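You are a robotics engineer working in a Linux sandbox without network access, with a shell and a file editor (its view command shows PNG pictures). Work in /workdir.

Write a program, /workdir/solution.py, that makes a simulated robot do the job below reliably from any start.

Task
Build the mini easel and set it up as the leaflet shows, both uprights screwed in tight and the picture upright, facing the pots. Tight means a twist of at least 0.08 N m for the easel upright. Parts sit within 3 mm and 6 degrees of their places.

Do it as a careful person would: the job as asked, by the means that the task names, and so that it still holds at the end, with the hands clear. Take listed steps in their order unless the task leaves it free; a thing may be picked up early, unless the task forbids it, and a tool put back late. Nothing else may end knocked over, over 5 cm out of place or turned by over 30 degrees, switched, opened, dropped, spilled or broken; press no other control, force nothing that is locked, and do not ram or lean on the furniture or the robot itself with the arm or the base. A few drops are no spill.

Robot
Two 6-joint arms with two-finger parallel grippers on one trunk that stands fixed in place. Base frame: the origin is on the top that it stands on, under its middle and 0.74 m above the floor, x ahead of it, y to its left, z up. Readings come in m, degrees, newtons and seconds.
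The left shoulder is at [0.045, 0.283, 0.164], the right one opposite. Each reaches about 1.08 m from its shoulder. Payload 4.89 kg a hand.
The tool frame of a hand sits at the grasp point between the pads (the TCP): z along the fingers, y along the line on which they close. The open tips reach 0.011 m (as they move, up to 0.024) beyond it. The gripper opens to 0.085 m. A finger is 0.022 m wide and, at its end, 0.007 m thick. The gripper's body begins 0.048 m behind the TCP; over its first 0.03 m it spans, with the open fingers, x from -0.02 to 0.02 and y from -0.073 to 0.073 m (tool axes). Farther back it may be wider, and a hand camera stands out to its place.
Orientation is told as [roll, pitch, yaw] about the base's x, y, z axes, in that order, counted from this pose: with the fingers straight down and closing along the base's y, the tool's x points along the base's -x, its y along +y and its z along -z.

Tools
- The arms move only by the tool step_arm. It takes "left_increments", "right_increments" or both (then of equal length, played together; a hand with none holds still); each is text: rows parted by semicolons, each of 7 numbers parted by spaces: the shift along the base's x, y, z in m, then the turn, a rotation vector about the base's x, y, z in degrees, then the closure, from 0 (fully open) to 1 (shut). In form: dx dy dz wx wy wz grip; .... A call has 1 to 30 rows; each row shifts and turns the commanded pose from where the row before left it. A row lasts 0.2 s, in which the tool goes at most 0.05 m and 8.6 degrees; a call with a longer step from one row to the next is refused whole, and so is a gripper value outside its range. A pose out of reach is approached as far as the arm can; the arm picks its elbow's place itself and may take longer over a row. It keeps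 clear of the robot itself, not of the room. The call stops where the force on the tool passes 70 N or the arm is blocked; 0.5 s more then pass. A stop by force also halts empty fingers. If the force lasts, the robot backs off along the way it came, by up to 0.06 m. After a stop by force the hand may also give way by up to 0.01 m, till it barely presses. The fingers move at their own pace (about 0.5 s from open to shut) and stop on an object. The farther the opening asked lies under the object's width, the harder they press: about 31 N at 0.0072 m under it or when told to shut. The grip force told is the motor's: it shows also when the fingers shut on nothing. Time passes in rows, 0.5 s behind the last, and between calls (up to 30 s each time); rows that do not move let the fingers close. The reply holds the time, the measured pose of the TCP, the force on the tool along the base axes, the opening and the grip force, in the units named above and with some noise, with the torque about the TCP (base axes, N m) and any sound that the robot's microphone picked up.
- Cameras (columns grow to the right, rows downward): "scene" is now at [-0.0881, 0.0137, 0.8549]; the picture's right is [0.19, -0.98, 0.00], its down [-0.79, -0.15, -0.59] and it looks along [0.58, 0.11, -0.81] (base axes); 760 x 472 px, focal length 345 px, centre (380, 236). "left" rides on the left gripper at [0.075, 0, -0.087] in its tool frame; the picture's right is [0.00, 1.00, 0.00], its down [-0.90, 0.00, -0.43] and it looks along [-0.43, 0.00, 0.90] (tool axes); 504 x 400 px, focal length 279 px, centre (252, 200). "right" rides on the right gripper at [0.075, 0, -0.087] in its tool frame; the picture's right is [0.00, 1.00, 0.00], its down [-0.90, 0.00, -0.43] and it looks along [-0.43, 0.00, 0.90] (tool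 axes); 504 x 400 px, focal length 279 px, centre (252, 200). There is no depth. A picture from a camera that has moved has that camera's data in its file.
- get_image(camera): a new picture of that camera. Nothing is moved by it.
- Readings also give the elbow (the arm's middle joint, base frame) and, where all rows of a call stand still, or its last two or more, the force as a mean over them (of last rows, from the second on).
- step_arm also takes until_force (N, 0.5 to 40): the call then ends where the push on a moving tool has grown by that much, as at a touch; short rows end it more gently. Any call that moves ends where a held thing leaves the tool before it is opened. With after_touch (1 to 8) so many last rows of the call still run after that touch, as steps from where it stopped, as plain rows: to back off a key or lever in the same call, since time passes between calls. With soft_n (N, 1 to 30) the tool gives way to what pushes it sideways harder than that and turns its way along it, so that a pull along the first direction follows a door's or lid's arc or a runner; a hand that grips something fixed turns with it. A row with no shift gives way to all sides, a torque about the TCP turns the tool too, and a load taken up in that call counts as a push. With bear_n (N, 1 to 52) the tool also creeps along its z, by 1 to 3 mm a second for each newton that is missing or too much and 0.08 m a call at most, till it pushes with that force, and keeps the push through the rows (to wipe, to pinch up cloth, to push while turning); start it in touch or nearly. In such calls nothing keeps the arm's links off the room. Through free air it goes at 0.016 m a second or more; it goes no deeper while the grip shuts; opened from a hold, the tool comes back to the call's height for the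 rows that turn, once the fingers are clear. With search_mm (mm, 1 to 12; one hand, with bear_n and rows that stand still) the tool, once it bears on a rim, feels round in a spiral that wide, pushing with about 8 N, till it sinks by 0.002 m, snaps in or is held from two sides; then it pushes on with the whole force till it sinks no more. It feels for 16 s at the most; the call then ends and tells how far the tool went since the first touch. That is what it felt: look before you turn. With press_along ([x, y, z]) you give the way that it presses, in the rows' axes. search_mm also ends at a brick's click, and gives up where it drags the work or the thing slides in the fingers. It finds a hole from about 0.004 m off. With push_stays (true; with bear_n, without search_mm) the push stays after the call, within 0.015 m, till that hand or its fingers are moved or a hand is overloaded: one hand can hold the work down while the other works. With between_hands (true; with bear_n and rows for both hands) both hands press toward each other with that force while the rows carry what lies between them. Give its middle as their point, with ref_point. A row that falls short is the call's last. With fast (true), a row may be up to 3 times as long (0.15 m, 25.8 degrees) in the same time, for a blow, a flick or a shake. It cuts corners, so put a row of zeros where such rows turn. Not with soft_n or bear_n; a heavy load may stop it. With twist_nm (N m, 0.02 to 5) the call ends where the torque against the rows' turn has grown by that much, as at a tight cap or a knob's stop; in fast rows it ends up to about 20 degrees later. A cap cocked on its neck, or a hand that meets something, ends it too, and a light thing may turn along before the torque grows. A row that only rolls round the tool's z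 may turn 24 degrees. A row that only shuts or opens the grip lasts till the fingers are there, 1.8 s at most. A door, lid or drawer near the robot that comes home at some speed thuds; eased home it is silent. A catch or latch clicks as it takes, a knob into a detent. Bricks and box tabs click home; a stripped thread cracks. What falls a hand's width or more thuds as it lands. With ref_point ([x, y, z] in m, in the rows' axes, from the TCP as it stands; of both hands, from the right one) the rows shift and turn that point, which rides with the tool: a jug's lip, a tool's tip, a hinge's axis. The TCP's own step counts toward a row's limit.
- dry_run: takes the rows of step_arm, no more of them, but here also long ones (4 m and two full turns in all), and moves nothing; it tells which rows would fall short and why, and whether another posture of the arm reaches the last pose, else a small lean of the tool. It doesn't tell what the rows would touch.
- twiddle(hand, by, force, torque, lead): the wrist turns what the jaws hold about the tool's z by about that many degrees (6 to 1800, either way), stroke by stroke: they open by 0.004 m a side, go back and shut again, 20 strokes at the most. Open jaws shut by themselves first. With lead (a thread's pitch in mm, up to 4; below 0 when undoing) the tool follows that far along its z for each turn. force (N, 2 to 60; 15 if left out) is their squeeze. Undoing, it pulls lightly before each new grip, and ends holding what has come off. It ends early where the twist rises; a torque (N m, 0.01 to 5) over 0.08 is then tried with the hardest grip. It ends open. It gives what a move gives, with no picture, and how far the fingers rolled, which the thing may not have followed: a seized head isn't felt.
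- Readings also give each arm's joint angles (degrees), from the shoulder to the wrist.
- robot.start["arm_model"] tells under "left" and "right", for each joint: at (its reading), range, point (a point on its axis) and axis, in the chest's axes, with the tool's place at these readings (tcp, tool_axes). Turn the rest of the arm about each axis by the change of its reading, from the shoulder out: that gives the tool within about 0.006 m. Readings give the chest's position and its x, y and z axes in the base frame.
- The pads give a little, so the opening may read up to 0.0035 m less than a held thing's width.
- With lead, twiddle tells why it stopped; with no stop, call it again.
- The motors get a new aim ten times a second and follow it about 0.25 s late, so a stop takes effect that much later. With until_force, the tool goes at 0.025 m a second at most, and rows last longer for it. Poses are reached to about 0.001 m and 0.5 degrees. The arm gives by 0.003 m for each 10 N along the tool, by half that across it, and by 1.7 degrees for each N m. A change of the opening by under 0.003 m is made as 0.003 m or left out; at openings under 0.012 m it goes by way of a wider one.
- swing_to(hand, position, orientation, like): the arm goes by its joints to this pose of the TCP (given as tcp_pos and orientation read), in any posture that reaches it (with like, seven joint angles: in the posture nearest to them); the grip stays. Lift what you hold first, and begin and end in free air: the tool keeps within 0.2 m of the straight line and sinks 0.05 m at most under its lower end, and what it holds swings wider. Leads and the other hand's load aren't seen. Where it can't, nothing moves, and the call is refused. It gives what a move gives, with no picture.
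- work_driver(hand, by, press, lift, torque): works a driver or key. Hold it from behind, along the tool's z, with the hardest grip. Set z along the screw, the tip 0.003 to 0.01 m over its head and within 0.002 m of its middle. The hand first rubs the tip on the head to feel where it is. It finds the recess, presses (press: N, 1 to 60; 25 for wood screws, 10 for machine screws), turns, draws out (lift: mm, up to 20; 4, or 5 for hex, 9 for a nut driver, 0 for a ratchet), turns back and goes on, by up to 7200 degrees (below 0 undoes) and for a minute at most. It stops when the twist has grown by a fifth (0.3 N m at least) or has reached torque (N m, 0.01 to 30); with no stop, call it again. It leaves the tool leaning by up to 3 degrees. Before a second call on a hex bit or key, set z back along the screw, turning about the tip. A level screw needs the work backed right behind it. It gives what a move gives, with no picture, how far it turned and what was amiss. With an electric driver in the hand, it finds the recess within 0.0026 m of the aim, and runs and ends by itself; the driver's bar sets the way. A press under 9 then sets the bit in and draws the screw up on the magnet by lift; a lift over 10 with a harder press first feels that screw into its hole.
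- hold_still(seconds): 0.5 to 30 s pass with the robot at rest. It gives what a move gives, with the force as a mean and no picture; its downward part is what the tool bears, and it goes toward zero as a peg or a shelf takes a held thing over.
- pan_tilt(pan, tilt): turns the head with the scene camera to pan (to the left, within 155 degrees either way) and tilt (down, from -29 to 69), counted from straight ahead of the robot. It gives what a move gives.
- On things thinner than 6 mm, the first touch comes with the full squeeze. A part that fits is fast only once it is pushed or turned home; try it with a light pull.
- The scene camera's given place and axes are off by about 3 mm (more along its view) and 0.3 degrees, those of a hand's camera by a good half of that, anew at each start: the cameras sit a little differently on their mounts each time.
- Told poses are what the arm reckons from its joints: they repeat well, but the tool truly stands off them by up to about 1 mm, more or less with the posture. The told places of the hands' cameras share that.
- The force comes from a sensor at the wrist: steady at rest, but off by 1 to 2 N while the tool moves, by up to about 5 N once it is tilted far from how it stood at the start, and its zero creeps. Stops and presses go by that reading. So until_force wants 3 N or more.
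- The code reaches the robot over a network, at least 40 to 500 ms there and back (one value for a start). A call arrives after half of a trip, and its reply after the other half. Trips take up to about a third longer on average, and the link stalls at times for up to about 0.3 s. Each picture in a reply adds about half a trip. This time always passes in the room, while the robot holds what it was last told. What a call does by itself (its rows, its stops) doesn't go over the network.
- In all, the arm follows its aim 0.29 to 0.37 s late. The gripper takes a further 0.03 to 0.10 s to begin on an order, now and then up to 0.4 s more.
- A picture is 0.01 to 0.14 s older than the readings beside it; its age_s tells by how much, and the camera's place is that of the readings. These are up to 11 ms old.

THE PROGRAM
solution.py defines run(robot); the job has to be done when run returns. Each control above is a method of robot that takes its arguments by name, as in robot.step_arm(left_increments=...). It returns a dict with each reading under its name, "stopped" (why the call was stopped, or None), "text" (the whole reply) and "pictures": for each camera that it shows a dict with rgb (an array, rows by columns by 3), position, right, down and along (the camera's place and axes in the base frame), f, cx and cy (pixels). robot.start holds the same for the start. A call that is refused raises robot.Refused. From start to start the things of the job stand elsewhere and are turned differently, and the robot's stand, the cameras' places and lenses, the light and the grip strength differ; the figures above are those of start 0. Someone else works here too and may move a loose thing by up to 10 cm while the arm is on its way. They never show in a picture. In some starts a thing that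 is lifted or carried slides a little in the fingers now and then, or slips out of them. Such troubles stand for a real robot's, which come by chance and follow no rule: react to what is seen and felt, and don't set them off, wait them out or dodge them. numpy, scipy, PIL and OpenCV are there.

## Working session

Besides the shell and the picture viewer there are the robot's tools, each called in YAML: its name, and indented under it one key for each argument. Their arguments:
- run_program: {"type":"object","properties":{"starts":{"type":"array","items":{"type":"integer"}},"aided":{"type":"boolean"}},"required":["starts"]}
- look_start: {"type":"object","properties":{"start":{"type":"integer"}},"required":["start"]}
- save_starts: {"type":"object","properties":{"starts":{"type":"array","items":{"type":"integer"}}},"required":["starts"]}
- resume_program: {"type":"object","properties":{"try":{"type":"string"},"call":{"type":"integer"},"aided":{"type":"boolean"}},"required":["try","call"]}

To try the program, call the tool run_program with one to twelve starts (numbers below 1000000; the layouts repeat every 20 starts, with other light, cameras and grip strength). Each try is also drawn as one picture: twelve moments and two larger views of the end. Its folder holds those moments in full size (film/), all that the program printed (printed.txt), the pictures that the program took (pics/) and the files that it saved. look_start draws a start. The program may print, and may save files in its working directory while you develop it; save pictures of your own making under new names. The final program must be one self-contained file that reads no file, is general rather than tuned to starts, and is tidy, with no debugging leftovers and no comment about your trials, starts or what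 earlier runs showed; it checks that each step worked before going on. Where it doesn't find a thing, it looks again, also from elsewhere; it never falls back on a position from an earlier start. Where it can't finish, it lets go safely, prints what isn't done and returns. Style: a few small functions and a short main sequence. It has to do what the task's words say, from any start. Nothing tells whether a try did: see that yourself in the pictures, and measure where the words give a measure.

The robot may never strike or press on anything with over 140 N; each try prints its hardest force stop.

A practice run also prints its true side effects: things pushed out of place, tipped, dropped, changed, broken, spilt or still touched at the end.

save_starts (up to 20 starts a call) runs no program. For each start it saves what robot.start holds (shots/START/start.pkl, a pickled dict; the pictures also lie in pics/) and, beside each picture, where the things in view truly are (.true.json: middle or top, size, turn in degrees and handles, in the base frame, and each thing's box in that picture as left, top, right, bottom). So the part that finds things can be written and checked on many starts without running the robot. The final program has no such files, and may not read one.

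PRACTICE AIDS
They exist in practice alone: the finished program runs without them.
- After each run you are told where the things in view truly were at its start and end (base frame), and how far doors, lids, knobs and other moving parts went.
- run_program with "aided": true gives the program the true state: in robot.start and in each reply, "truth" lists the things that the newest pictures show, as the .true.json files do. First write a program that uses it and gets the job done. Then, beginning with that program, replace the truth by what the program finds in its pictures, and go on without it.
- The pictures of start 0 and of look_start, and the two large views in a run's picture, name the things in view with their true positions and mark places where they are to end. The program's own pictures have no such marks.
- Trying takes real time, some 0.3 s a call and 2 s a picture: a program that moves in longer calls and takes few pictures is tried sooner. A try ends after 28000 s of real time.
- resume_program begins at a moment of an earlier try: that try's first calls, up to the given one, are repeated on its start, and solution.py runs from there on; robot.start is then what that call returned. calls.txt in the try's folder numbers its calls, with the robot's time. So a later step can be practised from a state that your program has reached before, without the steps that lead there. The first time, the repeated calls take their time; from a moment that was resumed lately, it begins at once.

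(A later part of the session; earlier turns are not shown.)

```bash
cd /workdir && wc -l src/*.py && cat src/a_geo.py src/b_parts.py
```

```text
  198 src/a_geo.py
  109 src/b_parts.py
   95 src/c_robot.py
  202 src/d_arm.py
  255 src/e_see.py
  217 src/f_bench.py
  305 src/g_handle.py
   63 src/h_main.py
   69 src/x_debug.py
   18 src/y_drop.py
    6 src/y_room.py
 1537 total
"""Builds the mini easel of the leaflet with two arms.

Lengths are in mm, angles in degrees, and a pose is a 4 x 4 matrix in the robot's base frame.
Every part has a shape model. It is found by its colour, measured by fitting the model's
outline to the pictures, and moved along paths that are checked against all other models.
"""
from contextlib import suppress
from copy import copy
from functools import cached_property, lru_cache
from itertools import chain, islice, product

import cv2
import numpy as np
from scipy.spatial import ConvexHull
from scipy.spatial.distance import cdist
from scipy.spatial.transform import Rotation

X, Y, Z = np.eye(3)
SAME = np.eye(4)
inv, norm = np.linalg.inv, np.linalg.norm


class Trouble(Exception):
    """A step did not go as planned."""


class NoRoom(Trouble):
    """An arm has no room for what it should do."""


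class Slipped(Trouble):
    """A thing has left the fingers."""


class BadHold(Trouble):
    """A thing sits in the fingers so that it has to be taken anew."""


# ---------------------------------------------------------------- poses

def unit(v):
    return v / np.maximum(norm(v, axis=-1, keepdims=True), 1e-9)


def pose(rotation=np.eye(3), position=(0, 0, 0)):
    out = np.eye(4)
    out[:3, :3], out[:3, 3] = rotation, position
    return out


def shift(x=0, y=0, z=0):
    return pose(position=(x, y, z))


def turn(axis, degrees):
    return pose(Rotation.from_rotvec(axis * degrees, degrees=True).as_matrix())


def axes(z, x, position=(0, 0, 0)):
    """The pose with this z axis and an x axis as near to x as can be."""
    z = unit(np.array(z, float))
    x = unit(x - np.dot(x, z) * z)
    return pose(np.column_stack([x, np.cross(z, x), z]), position)


def nudge(step):
    """The pose of a shift (first three numbers) and a rotation vector (last three)."""
    return pose(Rotation.from_rotvec(step[3:], degrees=True).as_matrix(), step[:3])


def stepped(frame, step):
    """The frame after a shift and a turn about its origin, both along the base's axes."""
    return pose(nudge(step)[:3, :3] @ frame[:3, :3], frame[:3, 3] + step[:3])


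def as_step(frame):
    return np.r_[frame[:3, 3], Rotation.from_matrix(frame[:3, :3]).as_rotvec(degrees=True)]


def between(start, end):
    """The shift and the turn from one pose to another, along the base's axes."""
    return as_step(pose(end[:3, :3] @ start[:3, :3].T, end[:3, 3] - start[:3, 3]))


def apply(frame, points):
    return np.asarray(points, float) @ np.swapaxes(frame[..., :3, :3], -1, -2) + frame[..., None, :3, 3]


def angle(a, b):
    return np.degrees(np.arccos(np.clip((unit(a) * unit(b)).sum(-1), -1, 1)))


def heading(frame):
    return np.degrees(np.arctan2(frame[1, 0], frame[0, 0]))


DOWN = pose(np.diag([-1.0, 1.0, -1.0]))


# ---------------------------------------------------------------- shapes

class Solid:
    """A convex piece of a thing, given by its corners."""

    def __init__(self, corners, colour=None, is_round=False, frame=SAME):
        corners = np.array(corners, float)
        low, high = corners.min(0), corners.max(0)
        self.corners, self.colour, self.is_round = apply(frame, corners), colour, is_round
        self.planes = np.unique(ConvexHull(self.corners).equations.round(5), axis=0)
        self.frame, self.half = frame @ shift(*(low + high) / 2), (high - low) / 2

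    def distance(self, frame, points):
        """Signed distance of points from the box or cylinder that encloses this piece."""
        local = np.abs(apply(inv(frame @ self.frame), points))
        x, y, z = (local[..., i] - self.half[i] for i in range(3))
        if self.is_round:
            x = np.hypot(local[..., 0], local[..., 1]) - self.half[0]
            y = np.minimum(x, 0)
        outside = np.sqrt(np.maximum(x, 0) ** 2 + np.maximum(y, 0) ** 2 + np.maximum(z, 0) ** 2)
        return outside + np.minimum(np.maximum(np.maximum(x, y), z), 0)

    def hides(self, frame, eye, points):
        """Which of the points lie behind this piece, seen from the eye."""
        eye, points = apply(inv(frame), [eye])[0], apply(inv(frame), points)
        start = self.planes[:, :3] @ eye + self.planes[:, 3] + 0.3
        rate = (points - eye) @ self.planes[:, :3].T
        cross = -start / np.where(np.abs(rate) < 1e-9, 1e-9, rate)
        enter = np.where(rate < -1e-9, cross, 0).max(1)
        leave = np.where(rate >= -1e-9, cross, 1).min(1)
        return np.maximum(enter, 0) < np.minimum(leave, 1)

    def skin(self, gap=13):
        """Points on the enclosing box or cylinder."""
        grid = [np.linspace(-1, 1, int(np.ceil(2 * h / gap)) + 1) for h in self.half]
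        points = np.array(list(product(*grid)))
        points = points[np.abs(points).max(1) == 1]
        if self.is_round:
            points[:, :2] = unit(points[:, :2]) * np.abs(points[:, :2]).max(1, keepdims=True)
        return apply(self.frame, points * self.half)


def block(xs, ys, zs, colour=None, frame=SAME):
    return Solid(list(product(xs, ys, zs)), colour, frame=frame)


def circle(radius, count=40):
    angles = np.arange(count) * 2 * np.pi / count
    return radius * np.column_stack([np.cos(angles), np.sin(angles), np.zeros(count)])


def lathed(profile, colour=None, frame=SAME):
    """A round piece from its (radius, height) pairs."""
    return Solid(np.vstack([circle(r) + z * Z for r, z in profile]), colour, True, frame)


class Thing:
    """A rigid thing and its pose, which is None until it is found.

    holes: the rims of its holes, as (x, y, z, radius, facing); mark: a grey or blue spot that tells its ends apart;
    rests and levels: the ways in which it may lie and the heights over the table, the usual ones first;
    twins: the turns that leave it as it is; grasps: tool poses in its frame with the widths there, the best first.
    """

    def __init__(self, name, solids, holes=(), mark=None, rests=(SAME,), levels=(5, 26), twins=(SAME,), grasps=()):
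        self.name, self.solids, self.holes, self.mark = name, solids, holes, mark
        self.twins, self.grasps, self.pose = np.array(twins), grasps, None
        self.decoys = []    # the places where it seemed to be, but could not be taken
        self.corners = np.vstack([solid.corners for solid in solids])
        self.rests = [shift(z=level - apply(rest, self.corners)[:, 2].min()) @ rest for level in levels for rest in rests]
        self.middle = (self.corners.min(0) + self.corners.max(0)) / 2
        self.radius = norm(self.corners - self.middle, axis=1).max()
        self.colours = {solid.colour for solid in solids}

    @cached_property
    def skin(self):
        return np.vstack([solid.skin() for solid in self.solids])

    def at(self, frame):
        """A copy of it in that pose."""
        other = copy(self)
        other.pose = frame
        return other

    def centre(self):
        return apply(self.pose, [self.middle])[0]

    def on_decoy(self):
        return any(norm(self.centre() - decoy) < 25 for decoy in self.decoys)

    def turned(self, change):
        """Its pose after a turn about its middle."""
        return shift(*self.centre()) @ change @ shift(*-self.centre()) @ self.pose

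    def levelled(self):
        """Its pose with the most nearly upright of its axes quite upright."""
        axis = self.pose[:3, np.abs(self.pose[2, :3]).argmax()]
        axis = axis * np.sign(axis[2])
        return self.turned(turn(unit(np.cross(axis, Z)), angle(axis, Z)))


# ---------------------------------------------------------------- the kit

# The parts have their origin underneath and stand as in the finished easel, whose front is -y.
BASE_TOP, ROD_LENGTH, STUD_LENGTH, PITCH = 26, 222, 7, 1.25
ROD_TOP = BASE_TOP + ROD_LENGTH

# The leaflet's steps in their order: each part's place on the base, and how far above it the way is free.
STEPS = {
    'upright 1': ((-55, 45, BASE_TOP), STUD_LENGTH),
    'upright 2': ((55, 45, BASE_TOP), STUD_LENGTH),
    'collar 1': ((-55, 45, BASE_TOP), ROD_TOP - BASE_TOP),
    'collar 2': ((55, 45, BASE_TOP), ROD_TOP - BASE_TOP),
    'ledge': ((0, 45, 50), ROD_TOP - 50),
    'canvas': ((0, 26.2, 72), ROD_TOP - 72),
    'clamp': ((0, 45, 202), ROD_TOP - 202 + 8),
    'crest': ((0, 45, 237), ROD_TOP - 237),
    'beaker': ((-75, -40, 16), 10),
    'tub': ((75, -40, 16), 10),
}


def finger_tip(opening):
    """How far the finger tips reach beyond the TCP."""
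    return np.sqrt(57.5 ** 2 - (opening / 2 - 5.5) ** 2) - 33


def grasp(point, width, tilt=0, yaw=0, beyond=0):
    """A grasp across y whose finger tips end beyond the point; a positive tilt lifts the camera."""
    return shift(*point) @ turn(Z, yaw) @ turn(Y, tilt) @ DOWN @ shift(z=beyond - finger_tip(width)), width


def make_parts():
    def bores(height, radius, xs=(-55, 55)):
        return [(x, 0, z, radius, facing) for x in xs for z, facing in ((height, 1), (0, -1))]

    def from_above(xs, y, z, width, tilts=(0,), roll=0):
        """Grasps across a long part that is rolled so, with the finger tips down to z."""
        return [(turn(X, -roll) @ grasp((x * way, y, z + 11 * abs(np.sin(np.radians(tilt)))), width, tilt, 90 - 90 * way)[0], width)
                for tilt in tilts for x in xs for way in (1, -1)]

    def rolled(*rolls):
        return [SAME] + [turn(X, roll) for roll in rolls]

    spins, ends, leans = [turn(Z, yaw) for yaw in range(0, 360, 15)], (45, -45), (0, 30, -30)
    lying = turn(Y, 90)
    sockets = [(*STEPS[name][0][:2], BASE_TOP, radius, 1)
               for name, radius in (('upright 1', 4), ('upright 2', 4), ('beaker', 22.75), ('tub', 22.75))]
    arch = [(x, y, z) for x, rise, _ in circle(72)[:21] for y in (-14, 14) for z in (0, 16 + rise * 16 / 72)]
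    stretcher = [(x * (90 - a), y * (8.5 - b), 65 + z * (65 - c)) for x, y, z in product((-1, 1), repeat=3) for a, b, c in 1.2 * (1 - np.eye(3))]
    rod = dict(solids=[lathed([(8, 0), (8, ROD_LENGTH - 6), (5, ROD_LENGTH)], 'wood'),
                       lathed([(3, -STUD_LENGTH), (4, 1 - STUD_LENGTH), (4, 0)], 'steel')],
               mark=(0, 0, -3), rests=[lying], levels=(11, 26), twins=spins,
               grasps=[grasp((0, 0, ROD_LENGTH - 33), 16), *[grasp((0, 0, z), 16, 90, beyond=depth) for z in (110, 75, 40) for depth in (11, 6)]])
    collar = dict(solids=[lathed([(22, 0), (22, 24)], 'green')], holes=bores(24, 8.3, [0]), rests=[SAME, lying],
                  twins=spins + [spin @ shift(z=24) @ turn(X, 180) for spin in spins],
                  grasps=[grasp((0, 0, z), 44, tilt, beyond=8.5) for z, tilt in [*product((19, 23), (55, 65)), (14, 0), (16, 30), (12, 90)]])
    pot = dict(rests=[SAME, lying, turn(X, 180)], twins=spins,
               grasps=[grasp((0, 0, 39), 44, tilt, beyond=13) for tilt in (15, 30, -15, -30, 45, -45, 60)]
               + [grasp((0, 0, z), 44, tilt, beyond=13) for z, tilt in ((23, 90), (23, -90), (14, 130), (14, -130))])
    parts = [
        Thing('base', [block((-120, 120), (-75, 75), (0, BASE_TOP), 'wood')], sockets, levels=[0]),
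        Thing('canvas', [Solid(stretcher, 'white')], mark=(0, -9, 35), rests=rolled(90, -90), levels=(7, 26),
              grasps=from_above([-12], 0, 78, 17, (0, 15, 25)) + from_above([-12], 0, 100, 17, (0, 25, -25))),
        Thing('ledge', [block((-90, 90), (-36, 18), (0, 22), 'wood'), block((-90, 90), (-36, -29.5), (20, 31), 'wood')],
              bores(22, 8.6), rests=rolled(190, 90, -90), levels=(21, 4),
              grasps=from_above([41], -9, 3.5, 54, (55, 62)) + from_above(ends, 9, -17, 54, leans, 180)
              + from_above(ends, -11, -10, 22, leans, 90) + from_above(ends, 15.5, 10, 31, leans, -90)
              + from_above([0], -32.75, 22.5, 6.5) + from_above(ends, -9, 4, 54)),
        Thing('crest', [Solid(arch, 'wood')], rests=rolled(90, 180), levels=(23, 4), twins=[SAME, turn(Z, 180)],
              grasps=(from_above((0, 25), 0, 6, 28, (0, 20, -20)) + from_above(ends, 0, 6, 28, leans)
                      + from_above(ends, 0, -22, 28, leans, 180) + from_above((30, -30), -15.5, -9, 31, leans, 90)
                      + from_above((30, -30), 15.5, -9, 31, leans, -90))[::2]),
        Thing('upright 1', **rod), Thing('upright 2', **rod),
        Thing('clamp', [block((-72, 72), (-37, 14), (0, 12), 'green'), block((-25, 25), (-37, -32), (-8, 2), 'green')],
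              bores(12, 8.8), rests=rolled(180, 90, -90),
              grasps=from_above((0, 25, -25, 50), -11.5, 2.5, 51, (0, 20, -20)) + from_above(ends, 11.5, -9.5, 51, leans, 180)
              + from_above(ends, -6, -12, 12, leans, 90) + from_above(ends, 6, 10, 12, leans, -90)),
        Thing('collar 1', **collar), Thing('collar 2', **collar),
        Thing('beaker', [lathed([(21, 0), (22, 1.5), (22, 55)], 'blue')], [(0, 0, 55, 19, 1)], **pot),
        Thing('tub', [lathed([(21, 0), (22, 1.5), (22, 35)], 'pink'), lathed([(23, 35), (23, 45), (21.5, 46.5)], 'white')], **pot),
    ]
    return {part.name: part for part in parts}


def make_leaflet():
    """The leaflet on its stand, with grasps along its upper edge."""
    panel = shift(0, -96.5, 0) @ turn(X, -30)
    grasps = [grasp((x, 1.5, 290), 3, tilt, yaw, beyond=8)
              for x in (0, -70, 70, -180, 180) for tilt in (-60, -30, 0, 30, 60) for yaw in (0, 180)]
    return Thing('leaflet', [block((-210, 210), (-96.5, 96.5), (0, 3), 'white'),
                             block((-210, 210), (0, 3), (0, 305), 'white', panel)],
                 levels=[0], grasps=[(panel @ tool, width) for tool, width in grasps])


def make_boards():
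    """The boards that the kit is laid out on, each counted from the table under the part that marks it."""
    cradles = [block((x - 4, x + 4), (46, 121), (9, 25)) for x in (-70, 70)]
    rails = [block((-115, 20), (y - 4, y + 4), (9, 21)) for y in (-103, -184)]
    return {'ledge': Thing('board', [block((-140, 140), (-116, 124), (-20, 9)), *cradles]),
            'canvas': Thing('board', [block((-120, 120), (-248, 32), (-20, 9)), block((-60, 60), (-16, 16), (9, 25)), *rails])}


def make_room(edge):
    """The robot's middle post and, counted from the table's right edge, the pillar, the low wall and the socket bar."""
    walls = [block((186, 342), (-150, -6), (-100, 1000), 'white'), block((160, 390), (-400, -120), (-100, 330), 'white')]
    return [Thing('post', [lathed([(55, 0), (55, 240)])]).at(SAME), Thing('pillar', walls).at(shift(y=edge)),
            Thing('bar', [block((-180, -134), (0, 750), (0, 250))]).at(shift(y=edge))]
```

```bash
cd /workdir && cat src/c_robot.py src/d_arm.py
```

```text
# ---------------------------------------------------------------- the robot's own shape

@lru_cache(None)
def hand_solids(opening):
    """Pads, finger linkages and palm in the tool frame."""
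    y, tip = opening / 2, finger_tip(opening)
    solids = []
    for side in (-1, 1):
        pad = product((-11, 11), (y, y + 7.5), (tip - 37.5, tip))
        back = [(x, y + out, tip - up) for x in (-13.5, 13.5) for out, up in ((7, 16), (2, 38), (2, 50), (31, 45), (32, 56))]
        link = [(x, out, z) for x in (-19.5, 19.5) for out, z in
                ((y + 2, tip - 41), (y + 13, tip - 40), (y + 32, tip - 54), (62 + y / 7, -60 - y / 2), (62, -93), (7, -80))]
        solids += [Solid(np.array(list(corners)) * (1, side, 1)) for corners in (pad, back, link)]
    return solids + [block((-20, 20), (-37, 37), (-95, -56)), block((-36, 36), (-37, 37), (-95, -68))]


@lru_cache(None)
def hand_balls(opening):
    """Balls (x, y, z, radius) that fill the hand, with a margin that grows away from the tips."""
    balls = []
    for solid in hand_solids(opening):
        ends = solid.corners[ConvexHull(solid.corners).simplices]
        shares = np.array([s for s in product(range(4), repeat=3) if sum(s) == 3]) / 3
        points = np.vstack([solid.corners, (shares @ ends).reshape(-1, 3)])
        points = points[np.unique((points // 9).astype(int), axis=0, return_index=True)[1]]
        points = np.unique(np.vstack([solid.corners, points]), axis=0)
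        balls += [(*point, np.clip(-point[2] / 10, 1, 5)) for point in points]
    balls += [(0, 0, z, 43) for z in range(-180, -100, 15)]
    balls += [(82, 0, z, 21) for z in (-92, -103)] + [(x, 0, -115, 16) for x in (45, 62)]
    balls += [(-43, y, z, 18) for y in (-8, 8) for z in (-92, -108)]
    return np.array(balls)


def hand_at(tool, opening):
    """A hand as an obstacle."""
    return Thing('hand', hand_solids(round(np.clip(opening, 0, 85)))).at(tool)


def arm_balls(side, tools):
    """For tool poses: the arm's ball centres, their radii, the wrist's roll and the joints' slack."""
    x, z = tools[:, :3, 0], tools[:, :3, 2]
    foot, wrist = np.array([60, side * 420, 164]), tools[:, :3, 3] - 242 * z
    away = np.hypot(*(wrist - foot)[:, :2].T)
    pan = np.arctan2(*(wrist - foot)[:, 1::-1].T) + side * np.arcsin(134 / np.maximum(away, 134))
    ahead = np.column_stack([np.cos(pan), np.sin(pan), 0 * pan])
    inward = -side * np.cross(Z, ahead)
    knuckle = unit(side * np.cross(inward, z))
    bend = wrist - 100 * knuckle
    fore = bend - 127 * inward
    out, up = ((fore - foot) * ahead).sum(1), (fore - foot)[:, 2]
    reach = np.hypot(out, up)
    lift = np.arctan2(out, up) - np.arccos(np.clip((425 ** 2 + reach ** 2 - 392 ** 2) / (850 * reach), -1, 1))
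    upper = np.sin(lift)[:, None] * ahead + np.cos(lift)[:, None] * Z
    shoulder = foot + 138 * inward
    elbow = shoulder + 425 * upper
    tubes = [(shoulder + 20 * inward, shoulder - 60 * inward, 60, 3), (shoulder, shoulder + 100 * upper, 58, 5),
             (shoulder + 125 * upper, elbow, 50, 10), (elbow + 15 * inward, elbow - 131 * inward, 60, 4),
             (elbow - 131 * inward, fore, 56, 10), (fore - 20 * inward, bend, 44, 4),
             (bend - 20 * knuckle, wrist, 44, 4), (wrist - 20 * z, wrist + 50 * z, 44, 3)]
    centres = np.stack([a + (b - a) * t for a, b, _, count in tubes for t in np.linspace(0, 1, count)], 1)
    radii = np.concatenate([[radius + 6] * count for _, _, radius, count in tubes])
    roll = np.degrees(np.arctan2((np.cross(x, knuckle) * z).sum(1), -(knuckle * x).sum(1)))
    square = np.degrees(np.arccos(np.abs((z * inward).sum(1)).clip(0, 1)))
    slacks = (805 - reach) / 2, (reach - 170) / 2, (away - 190) / 2, square - 22, 170 - np.abs(roll), 130 - np.degrees(np.abs(pan))
    return centres, radii, roll, np.min(slacks, axis=0)


def gaps(centres, radii, things, table=True):
    """The room that each ball leaves to the things and the table, up to 40 mm."""
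    room = np.minimum(centres[..., 2] - radii + (0 if table else 99), 40)
    for thing in things:
        near = norm(centres - thing.centre(), axis=-1) - radii < thing.radius + 40
        if near.any():
            distance = np.full(near.shape, np.inf)
            distance[near] = np.min([solid.distance(thing.pose, centres[near]) for solid in thing.solids], axis=0)
            room = np.minimum(room, distance - radii)
    return room


def glide(start, end, laps=0, pace=40):
    """Poses from start to end, eased at both ends; the turn about the vertical may take extra laps."""
    change = Rotation.from_matrix(end[:3, :3] @ start[:3, :3].T)
    yaw = (np.degrees(2 * np.arctan2(*change.as_quat()[2:])) + 180) % 360 - 180 + 360 * laps
    tip = (Rotation.from_rotvec(-yaw * Z, degrees=True) * change).as_rotvec(degrees=True)
    travel = end[:3, 3] - start[:3, 3]
    rows = max(norm(travel) / pace, np.hypot(yaw, norm(tip)) / 7.5)
    count = int(np.ceil(rows + 2)) if rows > 0.3 else 1
    speed = np.minimum(np.minimum(np.arange(count) + 1, count - np.arange(count)), 3)
    share = (np.cumsum(speed) / speed.sum())[:, None]
    turns = Rotation.from_rotvec(share * yaw * Z, degrees=True) * Rotation.from_rotvec(share * tip, degrees=True)
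    poses = np.tile(start, (count, 1, 1))
    poses[:, :3, :3], poses[:, :3, 3] = turns.as_matrix() @ start[:3, :3], start[:3, 3] + share * travel
    return poses


# ---------------------------------------------------------------- moving

def camera_pose(picture):
    turned = np.column_stack([picture[key] for key in ('right', 'down', 'along')])
    return pose(Rotation.from_matrix(turned).as_matrix(), 1000 * np.array(picture['position']))


class Arm:
    """One arm: its readings, the room that it has, and its moves."""

    def __init__(self, robot, name):
        self.robot, self.name, self.side = robot, name, 1 if name == 'left' else -1
        self.held, self.hold = None, None   # the thing in the fingers and its pose in the tool frame
        self.other, self.width = None, 85
        self.mishaps = []                   # the tool poses at which something went wrong
        self.read(robot.start)
        self.home = shift(500, self.side * 330, 380) @ DOWN
        self.eye = inv(self.pose) @ camera_pose(robot.start['pictures'][name])
        self.mount = SAME                   # how far the camera truly sits from its told place

    def read(self, reply):
        turned = Rotation.from_euler('xyz', reply[self.name + '_orientation'], degrees=True)
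        self.pose = pose(turned.as_matrix(), 1000 * np.array(reply[self.name + '_tcp_pos'])) @ DOWN
        self.opening = 1000 * reply[self.name + '_opening']
        self.force = np.array(reply[self.name + '_wrist_force'])
        if self.held and self.opening < self.grip_width - 4.5:
            self.held.pose, self.held = None, None
        if self.held:
            self.held.pose = self.pose @ self.hold

    def call(self, control, **arguments):
        """Calls a control of the robot and reads the reply."""
        try:
            reply = getattr(self.robot, control)(**arguments)
        except self.robot.Refused as refusal:
            raise Trouble('a move was refused: %s' % refusal)
        held = self.held
        self.read(reply)
        if held and not self.held:
            raise Slipped('the %s slipped out of the fingers' % held.name)
        return reply

    def unfold(self):
        """Brings an arm that starts in an unusual posture into the usual one, by way of standing upright."""
        start = self.robot.start
        model, joints = start['arm_model'][self.name], start[self.name + '_joint angles']
        if norm(self.balls(self.pose)[0][22] - 1000 * np.array(start[self.name + '_elbow'])) < 40:
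            return
        stations = np.array([joints, (joints[0], -15, 0, 40, 25, 90, joints[0]), (0, -15, 0, 40, 25, 90, 0), (0, -20, 0, 80, 60, 90, 0)])
        for joints in np.concatenate([np.linspace(*pair, 5)[1:] for pair in zip(stations, stations[1:])]):
            tool = SAME
            for point, axis, change in zip(np.array(model['point']), np.array(model['axis']), joints - model['at']):
                tool = tool @ shift(*point) @ turn(axis, change) @ shift(*-point)
            tool = shift(*start['chest position']) @ tool @ pose(np.transpose(model['tool_axes']), model['tcp']) @ DOWN
            with suppress(Trouble):
                self.call('swing_to', hand=self.name, position=list(tool[:3, 3]), like=list(joints),
                          orientation=list(Rotation.from_matrix(tool[:3, :3]).as_euler('xyz', degrees=True)))

    def balls(self, tool):
        """The arm with its wrist and camera at this tool pose, coarsely."""
        centres, radii = arm_balls(self.side, tool[None])[:2]
        return np.vstack([centres[0], apply(tool, [(0, 0, -130), (70, 0, -100), (-40, 0, -100)])]), np.r_[radii, 45, 35, 22]

    def room(self, tools, things, opening=None, load=None, beside=None, snug=False):
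        """For each tool pose, the least room left to things, the table, both arms and the joints' limits.

        load: points of a held thing in the tool frame; beside: the other arm's tool pose, if not the present one.
        The arm's links count their room threefold, and with snug so do the finger tips.
        """
        tools = np.reshape(tools, (-1, 4, 4))
        links, sizes, _, slack = arm_balls(self.side, tools)
        hand = hand_balls(round(np.clip(self.width if opening is None else opening, 0, 85)))
        weights = np.r_[np.full(len(sizes), 3), np.where(snug & (hand[:, 2] > -10), 3, 1)]
        if load is not None:
            hand = np.vstack([hand, np.column_stack([load, np.full(len(load), 2)])])
            weights = np.r_[weights, np.ones(len(load))]
        centres, radii = np.hstack([links, apply(tools, hand[:, :3])]), np.r_[sizes, hand[:, 3]]
        beside = self.other.pose if beside is None else beside
        free = gaps(centres, radii, [*things, hand_at(beside, self.other.opening)]) * weights
        few, (others, other_radii) = np.r_[0:len(sizes), len(sizes):len(radii):7], self.other.balls(beside)
        apart = cdist(centres[:, few].reshape(-1, 3), others).reshape(len(tools), len(few), -1) - other_radii - radii[few, None]
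        ends = few[len(sizes) - 7:]
        own = norm(centres[:, ends, None] - links[:, None, :18], axis=-1) - sizes[:18] - radii[ends, None]
        return np.min([3 * slack, free.min(1), apart.min((1, 2)), own.min((1, 2)) - 25], axis=0)

    def doubts(self, tools):
        """For each tool pose, how often something went wrong in a like one."""
        return sum((norm(tools[:, :2, 3] - mishap[:2, 3], axis=1) < 30) & (norm(tools[:, :3, :3] - mishap[:3, :3], axis=(1, 2)) < 0.6)
                   for mishap in self.mishaps)

    def leg(self, start, end, pace=40):
        """The poses from start to end that keep the wrist's roll within its range, or None."""
        for poses in sorted((glide(start, end, laps, pace) for laps in (0, -1, 1)), key=len):
            roll = arm_balls(self.side, np.concatenate([start[None], poses]))[2]
            if np.abs(np.diff(roll)).max() < 40:
                return poses

    def ways(self, start, goal):
        """Chains of poses from start to goal: straight, over the things, by a place in between, or by a side step."""
        def over(first, last, height, *midway):
            lifted = [shift(z=max(0, height - frame[2, 3])) @ frame for frame in (first, last)]
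            return [first, lifted[0], *midway, lifted[1], last]

        heights = np.arange(min(start[2, 3], goal[2, 3]) + 45, 520, 45)
        yield [start, goal]
        for height in heights:
            yield over(start, goal, height)
        for height, (x, y), like in product(heights[::2], [(620, 150), (480, 330)], (start, goal)):
            yield over(start, goal, height, shift(x, self.side * y, height) @ turn(Z, heading(like @ turn(Z, 90)) - 90) @ turn(X, 180))
        for *step, height in np.random.default_rng(0).uniform(-1, 1, (80, 7)) * (160, 160, 80, 30, 30, 30, 250):
            yield [start, *over(stepped(start, step), goal, 250 + height)]
            yield [*over(start, stepped(goal, step), 250 + height), goal]

    def route(self, goal, things):
        """The first way to the goal with ample room, else the roomiest free one, else None."""
        things = [thing for thing in things if thing is not self.held]
        load = apply(self.hold, self.held.skin) if self.held else None
        ends, best = np.array([self.pose, goal]), (-np.inf, None)
        end_room = self.room(ends, things, load=load)

        def spare(first, last):
            """How much room a leg lacks: 25 mm are wanted, but less near the ends of the route."""
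            poses = self.leg(first, last, 15)
            if poses is None:
                return -np.inf
            room = self.room(poses, things, load=load)
            wanted = (end_room - 3 + 0.15 * norm(poses[:, None, :3, 3] - ends[:, :3, 3], axis=-1)).min(1)
            return (room - np.minimum(25, wanted)).min() if room.min() >= min(3, end_room[0] - 1) else -np.inf

        for rank, way in enumerate(self.ways(*ends)):
            pairs, worth = [(a, b) for a, b in zip(way, way[1:]) if not np.allclose(a, b)] or [ends], -rank / 20
            if worth <= best[0]:
                break
            for pair in pairs:
                worth = min(worth, spare(*pair) - rank / 20) if worth > best[0] else -np.inf
            if worth > best[0]:
                best = worth, np.concatenate([self.leg(*pair) for pair in pairs])
        return best[1]

    def play(self, poses, **guards):
        """Sends the poses as rows, and tells why the arm stopped early, if it did."""
        grip = np.clip(1 - self.width / 85, 0, 1)
        for first in range(0, len(poses), 30):
            path = [self.pose, *poses[first:first + 30]]
            rows = [np.r_[between(a, b) * ([0.001] * 3 + [1] * 3), grip] for a, b in zip(path, path[1:])]
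            text = '; '.join(' '.join('%.6f' % value for value in row) for row in rows)
            stopped = self.call('step_arm', **{self.name + '_increments': text}, **guards)['stopped']
            if stopped:
                return stopped

    def line(self, goal, pace=40, **guards):
        return self.play(glide(self.pose, goal, pace=pace), **guards)

    def settle(self, goal):
        """Comes down on a near pose in slow moves, for the arm ignores very small corrections. Tells whether it got there."""
        if self.pose[2, 3] < goal[2, 3] + 6:
            self.line(shift(z=7) @ goal, 10)
        return not (self.line(shift(z=3) @ goal, 3, until_force=8) or self.line(goal, 2))

    def travel(self, goal, things):
        """Goes to the goal round the things, and tells whether there was a way."""
        poses = self.route(goal, things)
        if poses is None:
            return False
        stopped = self.play(poses)
        miss = between(self.pose, goal)
        if stopped or norm(miss[:3]) > 8 or norm(miss[3:]) > 4:
            raise Trouble('the %s arm did not get there (%s)' % (self.name, stopped))
        return True

    def fingers(self, width):
        self.width = width
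        self.play([self.pose])

    def take(self, thing, width):
        """Shuts the fingers, and tells whether they hold something of that width."""
        self.fingers(0)
        if width - min(4.5, width * 0.7) < self.opening < width + 3:
            self.held, self.hold, self.grip_width = thing, inv(self.pose) @ thing.pose, width
        return self.held is thing

    def release(self, spare=14):
        self.held = None
        self.fingers(self.opening + spare)

    def sight(self, tool, points, things):
        """The share of the points that the camera would show from this tool pose, clear of the fingers."""
        camera = tool @ self.eye
        x, y, depth = apply(inv(camera), points).T
        seen = (np.abs(x) < 0.85 * depth) & (y > -0.68 * depth) & (y < 0.13 * depth)
        for thing in things:
            frame = tool @ self.hold if thing is self.held else thing.pose
            for solid in thing.solids:
                seen &= ~solid.hides(frame, camera[:3, 3], points)
        return seen.mean()


def viewpoint(target, distance, yaw=0, tilt=0):
    """The tool pose that shows the target well, from that distance."""
    return shift(*target) @ turn(Z, yaw) @ turn(Y, tilt) @ DOWN @ shift(0.2 * distance - 75, 0, 87 - distance)
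```

```bash
cd /workdir && cat src/e_see.py
```

```text
# ---------------------------------------------------------------- seeing

# Colours as log(red / green) and log(blue / green) less the table's, and how far they scatter.
COLOURS = {'table': (0, 0, 0.06), 'wood': (0.19, -0.19, 0.11), 'green': (-0.43, 0, 0.2), 'white': (-0.1, 0.17, 0.1),
           'pink': (0.4, 0.35, 0.22), 'blue': (-0.7, 0.9, 0.55), 'steel': (-0.1, 0.2, 0.12)}
TABLE_GRID = shift(-100, -760, 0) @ np.diag([2.5, 2.5, 1, 1]), (340, 608)


# How far a thing may be off in shift and turn: flat on the table, level at any height, anyhow, in the fingers.
FLAT, LEVEL, LOOSE = (10, 10, 0.3, 0.05, 0.05, 10), (10, 10, 6, 0.05, 0.05, 10), (10, 10, 8, 15, 15, 15)
GRIPPED = (4, 0.5, 3, 0.3, 4, 0.3)


class View:
    """A picture, its camera, and the pixels that the robot itself leaves free."""

    def __init__(self, picture, arms, arm=None, tone=None):
        self.told, self.arm, self.rgb = camera_pose(picture), arm, np.asarray(picture['rgb'], np.float32)
        self.lens = np.array([[picture['f'], 0, picture['cx'] - 0.5], [0, picture['f'], picture['cy'] - 0.5], [0, 0, 1]])
        red, green, blue = cv2.split(cv2.GaussianBlur(self.rgb, (0, 0), 0.7) + 4)
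        unclipped = np.maximum(red, green * (green / blue) ** 0.85)     # in bright light, red is the first to clip
        logs = np.log(np.dstack([np.where(red > 255, unclipped, red), green, blue]))
        self.chroma = logs[..., ::2] - logs[..., 1:2]
        self.free = np.ones(self.rgb.shape[:2], np.uint8)
        bodies = [apply(each.pose, solid.corners) for each in arms for solid in hand_at(each.pose, each.opening).solids]
        ball = 1.15 * np.vstack([apply(turn(axis, 90), circle(1, 12)) for axis in (X, Y, Z)])
        bodies += [centre + radius * ball for each in arms if each is not arm for centre, radius in zip(*each.balls(each.pose))]
        self.free = self.clear_of(bodies, 4)
        if tone is None:
            table = self.free > self.clear_of([list(product((320, 700), (-490, 490), [0]))])
            tone = np.median(self.chroma[table], axis=0)
        self.tone = tone

    @property
    def camera(self):
        return self.told @ self.arm.mount if self.arm else self.told

    def project(self, points):
        """Pixels and depths of points."""
        local = apply(inv(self.camera), points) @ self.lens.T
        return local[:, :2] / np.maximum(local[:, 2:], 1), local[:, 2]

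    def clear_of(self, bodies, margin=0):
        """The free pixels that none of these convex bodies covers."""
        mask = np.zeros_like(self.free)
        for corners in map(np.array, bodies):
            depth = self.project(corners)[1] - 15
            cuts = [corners[i] + (corners[j] - corners[i]) * depth[i] / (depth[i] - depth[j])
                    for i, j in product(np.flatnonzero(depth > 0), np.flatnonzero(depth <= 0))]
            corners = np.array([*corners[depth > 0], *cuts])
            if len(corners):
                cv2.fillConvexPoly(mask, cv2.convexHull(self.project(corners)[0].round().astype(np.int32)), 1)
        return self.free * (1 - cv2.dilate(mask, np.ones((2 * margin + 1,) * 2, np.uint8)))

    def without(self, things, margin=1):
        return self.clear_of([apply(thing.pose, solid.corners) for thing in things for solid in thing.solids], margin)

    def likeness(self, colour, chroma):
        *centre, scatter = COLOURS[colour]
        return 1 / (1 + (((chroma - self.tone - centre) / scatter) ** 2).sum(-1) ** 2)

    def from_above(self, image, height):
        """An image of this camera, laid on the level plane at that height."""
        frame = inv(self.camera) @ shift(z=height) @ TABLE_GRID[0]
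        warp = self.lens @ frame[:3, [1, 0, 3]]
        rows, columns = TABLE_GRID[1]
        flat = cv2.warpPerspective(image.astype(np.float32), warp, (columns, rows), flags=cv2.WARP_INVERSE_MAP | 1)
        return flat * (warp[2, 0] * np.arange(columns) + warp[2, 1] * np.arange(rows)[:, None] + warp[2, 2] > 0)


def outline(view, thing, things, gap=4):
    """Points on the thing's visible outline and hole rims.

    Each comes with its outward image direction, its colour, whether it is on a rim and whether its own colour lies behind it.
    """
    eye, found = view.camera[:3, 3], []
    loops = [(apply(thing.pose, solid.corners), solid, 1) for solid in thing.solids]
    for x, y, z, radius, facing in thing.holes:
        rim = apply(thing.pose, circle(radius) + (x, y, z))
        if facing * unit(eye - rim[0]) @ thing.pose[:3, 2] > 0.35:
            loops.append((rim, thing.solids[0], -1))
    for corners, solid, sign in loops:
        pixels, depth = view.project(corners)
        order = cv2.convexHull(pixels.astype(np.float32), returnPoints=False)[:, 0]
        a, b = order, np.roll(order, -1)
        lengths = norm(pixels[b] - pixels[a], axis=1) * (np.minimum(depth[a], depth[b]) > 10)
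        ends = np.cumsum(lengths)
        at = np.arange(1, ends[-1], max(ends[-1] / 400, gap if sign > 0 else gap / 2))
        i = np.searchsorted(ends, at)
        share = (1 - (ends[i] - at) / lengths[i]) / depth[b[i]]
        share = share / (share + (ends[i] - at) / lengths[i] / depth[a[i]])
        points = corners[a[i]] + share[:, None] * (corners[b[i]] - corners[a[i]])
        normals = sign * unit(pixels[b[i]] - pixels[a[i]])[:, ::-1] * (1, -1)
        spots = view.project(points)[0].round().astype(int)
        keep = ((spots > 3) & (spots < np.array(view.free.shape[::-1]) - 4)).all(1)
        keep[keep] = view.free[spots[keep, 1], spots[keep, 0]] > 0
        beside = points + np.c_[normals, np.zeros(len(normals))] @ view.camera[:3, :3].T * (0.6 if sign > 0 else 0)
        faint = np.zeros(len(points), bool)
        for other in things:
            for piece in other.solids:
                if piece is not solid or other is not thing:
                    keep &= ~piece.hides(other.pose, eye, beside)
                    if sign > 0 and piece.colour == solid.colour:
                        behind = piece.hides(other.pose, eye, eye + 10 * (beside - eye))
                        keep &= ~behind | (other is not thing)
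                        faint |= behind
        found += [(points[i], normals[i], solid.colour, sign < 0, faint[i]) for i in np.flatnonzero(keep)]
    return [np.array(column) for column in zip(*found)]


def find_edges(view, pixels, normals, colours, reach):
    """Along each normal, the offset of the likeliest border of that colour, and how clear it is."""
    offsets = np.arange(-reach - 3, reach + 3.1, 0.5)
    line = pixels[:, None] + offsets[:, None] * normals[:, None]
    sideways = normals[:, None, ::-1] * (1, -1)
    sample = lambda image, at: cv2.remap(image, at.astype(np.float32), None, cv2.INTER_LINEAR, borderMode=cv2.BORDER_REPLICATE)
    rgb = np.mean([sample(view.rgb, line + k * sideways) for k in (-1.2, 0, 1.2)], axis=0)
    opponent = rgb @ np.array([[2, -2, 0], [0, -2, 2], [0.33, 0.33, 0.33]]).T / (rgb.mean((1, 2), keepdims=True) + 30)
    slope = norm(opponent[:, 4:] - opponent[:, :-4], axis=-1)[:, 2:-2]
    chroma, like = sample(view.chroma, line), np.zeros(line.shape[:2])
    for colour in set(colours):
        like[colours == colour] = view.likeness(colour, chroma[colours == colour])
    inner, outer = like[:, :-8], like[:, 8:]
    clear = np.sqrt(slope) * (0.15 + inner) * (1 - 0.6 * outer) * (sample(view.free, line) > 0)[:, 4:-4]
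    peaks = (slope[:, 1:-1] >= slope[:, 2:]) & (slope[:, 1:-1] > slope[:, :-2])
    offsets = offsets[5:-5]
    best = (clear[:, 1:-1] * peaks * np.exp(-0.5 * (offsets / reach) ** 2)).argmax(1)
    rows = np.arange(len(best))
    before, peak, after = (slope[rows, best + k] for k in range(3))
    fine = 0.25 * (before - after) / np.minimum(before - 2 * peak + after, -1e-6)
    return offsets[best] + fine.clip(-0.3, 0.3), clear[rows, best + 1] * peaks[rows, best] * (peak > 0.05)


def fit(group, views, things, spread, reach=12, pivot=None, calibrate=False):
    """Moves a rigid group of things until its outline lies on the pictures' edges.

    spread: how far it may be off, in the pivot's frame; reach: how far, in mm, edges are sought at first;
    calibrate: also corrects the camera's mount.
    Returns the share of the outline that is confirmed, and a score that also minds faint edges and hole rims.
    """
    start, moved, arm = [thing.pose for thing in group], np.zeros(12), views[0].arm
    pivot = shift(*group[0].centre()) if pivot is None else pivot
    mount = as_step(arm.mount) if calibrate else np.zeros(6)
    stiffness = 1 / np.r_[spread, np.array([2, 2, 2, 0.2, 0.2, 0.2]) * (1 if calibrate else 1e-3)] ** 2
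    near = [thing for thing in things if thing not in group and None not in thing.colours] + group
    for stage in (1, 0.7, 0.45, 0.3, 0.15, 0.05, 0):
        rows = []
        for view, thing in product(views, group):
            seen = outline(view, thing, near)
            if seen:
                points, normals, colours, rims, faint = seen
                pixels, depth = view.project(points)
                scale = view.lens[0, 0] / depth
                offsets, clear = find_edges(view, pixels, normals, colours, round(2.5 + stage * reach * scale.mean()))
                local = np.c_[normals, -((pixels - view.lens[:2, 2]) * normals).sum(1) / view.lens[0, 0]] * scale[:, None]
                push, lever = local @ view.camera[:3, :3].T @ pivot[:3, :3], apply(inv(pivot), points) - moved[:3]
                own = np.cross(apply(inv(view.camera), points), local)
                slopes = np.c_[push, np.radians(np.cross(lever, push)), -local, -np.radians(own)]
                slack = 0.6 + (0.4 if view.arm else 4) * scale + 0.5 * stage * reach * scale
                rows.append((slopes, offsets, np.minimum(clear / 0.3, 1), slack, rims, faint))
        if not rows:
            return 0, 0
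        slopes, misses, weights, slack, rims, faint = map(np.concatenate, zip(*rows))
        step = np.zeros(12)
        for width in (2, 1, 0.7, 0.5):
            trust = weights * (1 - 0.6 * faint) / (1 + ((misses - slopes @ step) / (width * slack)) ** 2) ** 2 / (2 * slack) ** 2
            step = np.linalg.solve(slopes.T * trust @ slopes + np.diag(stiffness),
                                   slopes.T * trust @ misses - stiffness * (moved + np.r_[np.zeros(6), mount]))
        moved += step
        for thing, first in zip(group, start):
            thing.pose = pivot @ nudge(moved[:6]) @ inv(pivot) @ first
        if calibrate:
            arm.mount = nudge(mount + moved[6:])
    confirmed = (np.abs(misses - slopes @ step) < slack) & (weights > 0.25)
    support = confirmed.sum() / max((confirmed | ~faint).sum(), 25)
    return support, (support + min(support, confirmed.mean()) + (confirmed[rims].sum() + 4) / (rims.sum() + 6)) / 2


def mark_seen(thing, views):
    """How plainly the pictures show a grey or blue spot where the thing has its mark (0.5 if they cannot tell)."""
    scores = []
    for view in views if thing.mark else ():
        point = apply(thing.pose, [thing.mark])
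        pixel, depth = view.project(point)
        column, row = pixel[0].round().astype(int)
        size = int(5 * view.lens[0, 0] / max(depth[0], 50))
        patch = np.s_[max(row - size, 0):row + size + 1, max(column - size, 0):column + size + 1]
        if (size > 1 and min(row, column) > 0 and view.free[patch].sum() == (2 * size + 1) ** 2
                and not thing.solids[0].hides(thing.pose, view.camera[:3, 3], point)[0]):
            red, chroma = view.rgb[patch][..., 0] + 4, view.chroma[patch] - view.tone
            warmth = red * (1 - 0.6 * np.exp(chroma[..., 1] - chroma[..., 0]))
            scores.append(np.clip(1 - warmth.min() / (0.4 * np.median(red)), 0, 1))
    return np.mean(scores) if scores else 0.5


def spot(thing, rest, views, things, edge):
    """Where on the table the pictures show the colour and the footprint of the thing, resting that way.

    Yields up to three poses, the likeliest first, each with its match (1 at best).
    """
    alike = [other for other in things if other.colours & (thing.colours | {'white'})]
    corners = apply(rest, thing.corners)
    low, high = apply(rest, thing.solids[0].corners)[:, 2].min(), apply(rest, thing.solids[0].corners)[:, 2].max()
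    votes, seen, main = 0, 0, 0
    for view in views:
        free = view.without([other for other in alike if other.name != 'base'])
        weight = (free + view.without(alike)) / 2       # the base's wood counts half, for a part may lie on it
        likes = [weight * view.likeness(solid.colour, view.chroma) for solid in thing.solids if solid.colour != 'steel']
        main = np.maximum(main, view.from_above(likes[0], (low + high) / 2))
        for height in low + (high - low) * np.array([0.2, 0.55, 0.9]):
            votes, seen = votes + view.from_above(np.max(likes, axis=0), height), seen + view.from_above(free, height)
    evidence, poses, matches = votes / np.maximum(seen, 2) * (cv2.dilate(main, np.ones((21, 21))) > 0.4), [], []
    first = int((edge - TABLE_GRID[0][1, 3]) / 2.5)
    evidence[:, :max(first, 0)] = evidence[:, first + 480:] = evidence[328:] = 0
    middle = (corners.min(0) + corners.max(0)) * (0.5, 0.5, 0)
    size = int(norm((corners - middle)[:, :2], axis=1).max() / 2.5) + 8
    standing = thing.solids[0].is_round and abs(rest[2, 2]) > 0.9
    for yaw in [0] if standing else np.arange(0, 180, min(10, 180 / size)):
        poses.append(turn(Z, yaw) @ shift(*-middle) @ rest)
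        cells = (apply(poses[-1], thing.corners)[:, 1::-1] / 2.5 + size).round().astype(np.int32)
        inside = cv2.fillConvexPoly(np.zeros((2 * size + 1,) * 2, np.uint8), cv2.convexHull(cells), 1)
        around = cv2.dilate(inside, np.ones((13, 13), np.uint8)) - cv2.dilate(inside, np.ones((3, 3), np.uint8))
        matches.append(cv2.filter2D(evidence, -1, inside / inside.sum() - 0.6 * around / around.sum(), borderType=0))
    matches = np.array(matches)
    matches[:, :94] = 0     # where the robot stands
    for _ in range(3):
        best, row, column = np.unravel_index(matches.argmax(), matches.shape)
        if matches[best, row, column] > 0.3:
            yield shift(*apply(TABLE_GRID[0], [(row, column, 0)])[0]) @ poses[best], matches[best, row, column]
        matches[:, max(row - 16, 0):row + 17, max(column - 16, 0):column + 17] = 0


def refine(thing, views, things, spreads, reach):
    """Fits the thing either way round, freer only where that fits better. Returns its confirmed share and a score."""
    tries, first = [], thing.pose
    turns = [0] if thing.solids[0].is_round and abs(first[2, 2]) > 0.7 else [0, 180]
    for start in [thing.turned(turn(Z, yaw)) for yaw in turns]:
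        for freedom, spread in enumerate(spreads):
            thing.pose = start
            if spread is not LOOSE:
                thing.pose = thing.levelled()
            support, score = fit([thing], views, things, spread, reach)
            tries.append((score + support * mark_seen(thing, views) - 0.06 * freedom, support, thing.pose))
    score, support, thing.pose = max(tries, key=lambda tried: tried[0])
    return support, score


def table_edge(view):
    """The y of the right edge of the table, which is 1200 mm long and lighter than the floor."""
    green, like = view.rgb[..., 1], view.likeness('table', view.chroma)
    light = green > 0.7 * np.median(view.from_above(green, 0)[170:310, 150:450])
    votes = view.from_above((light * (0.3 + (like > 0.1)) - 0.5) * view.free, 0)[10:320].sum(0)
    return apply(TABLE_GRID[0], [(0, np.convolve(votes, np.ones(480), 'valid').argmax(), 0)])[0, 1]
```

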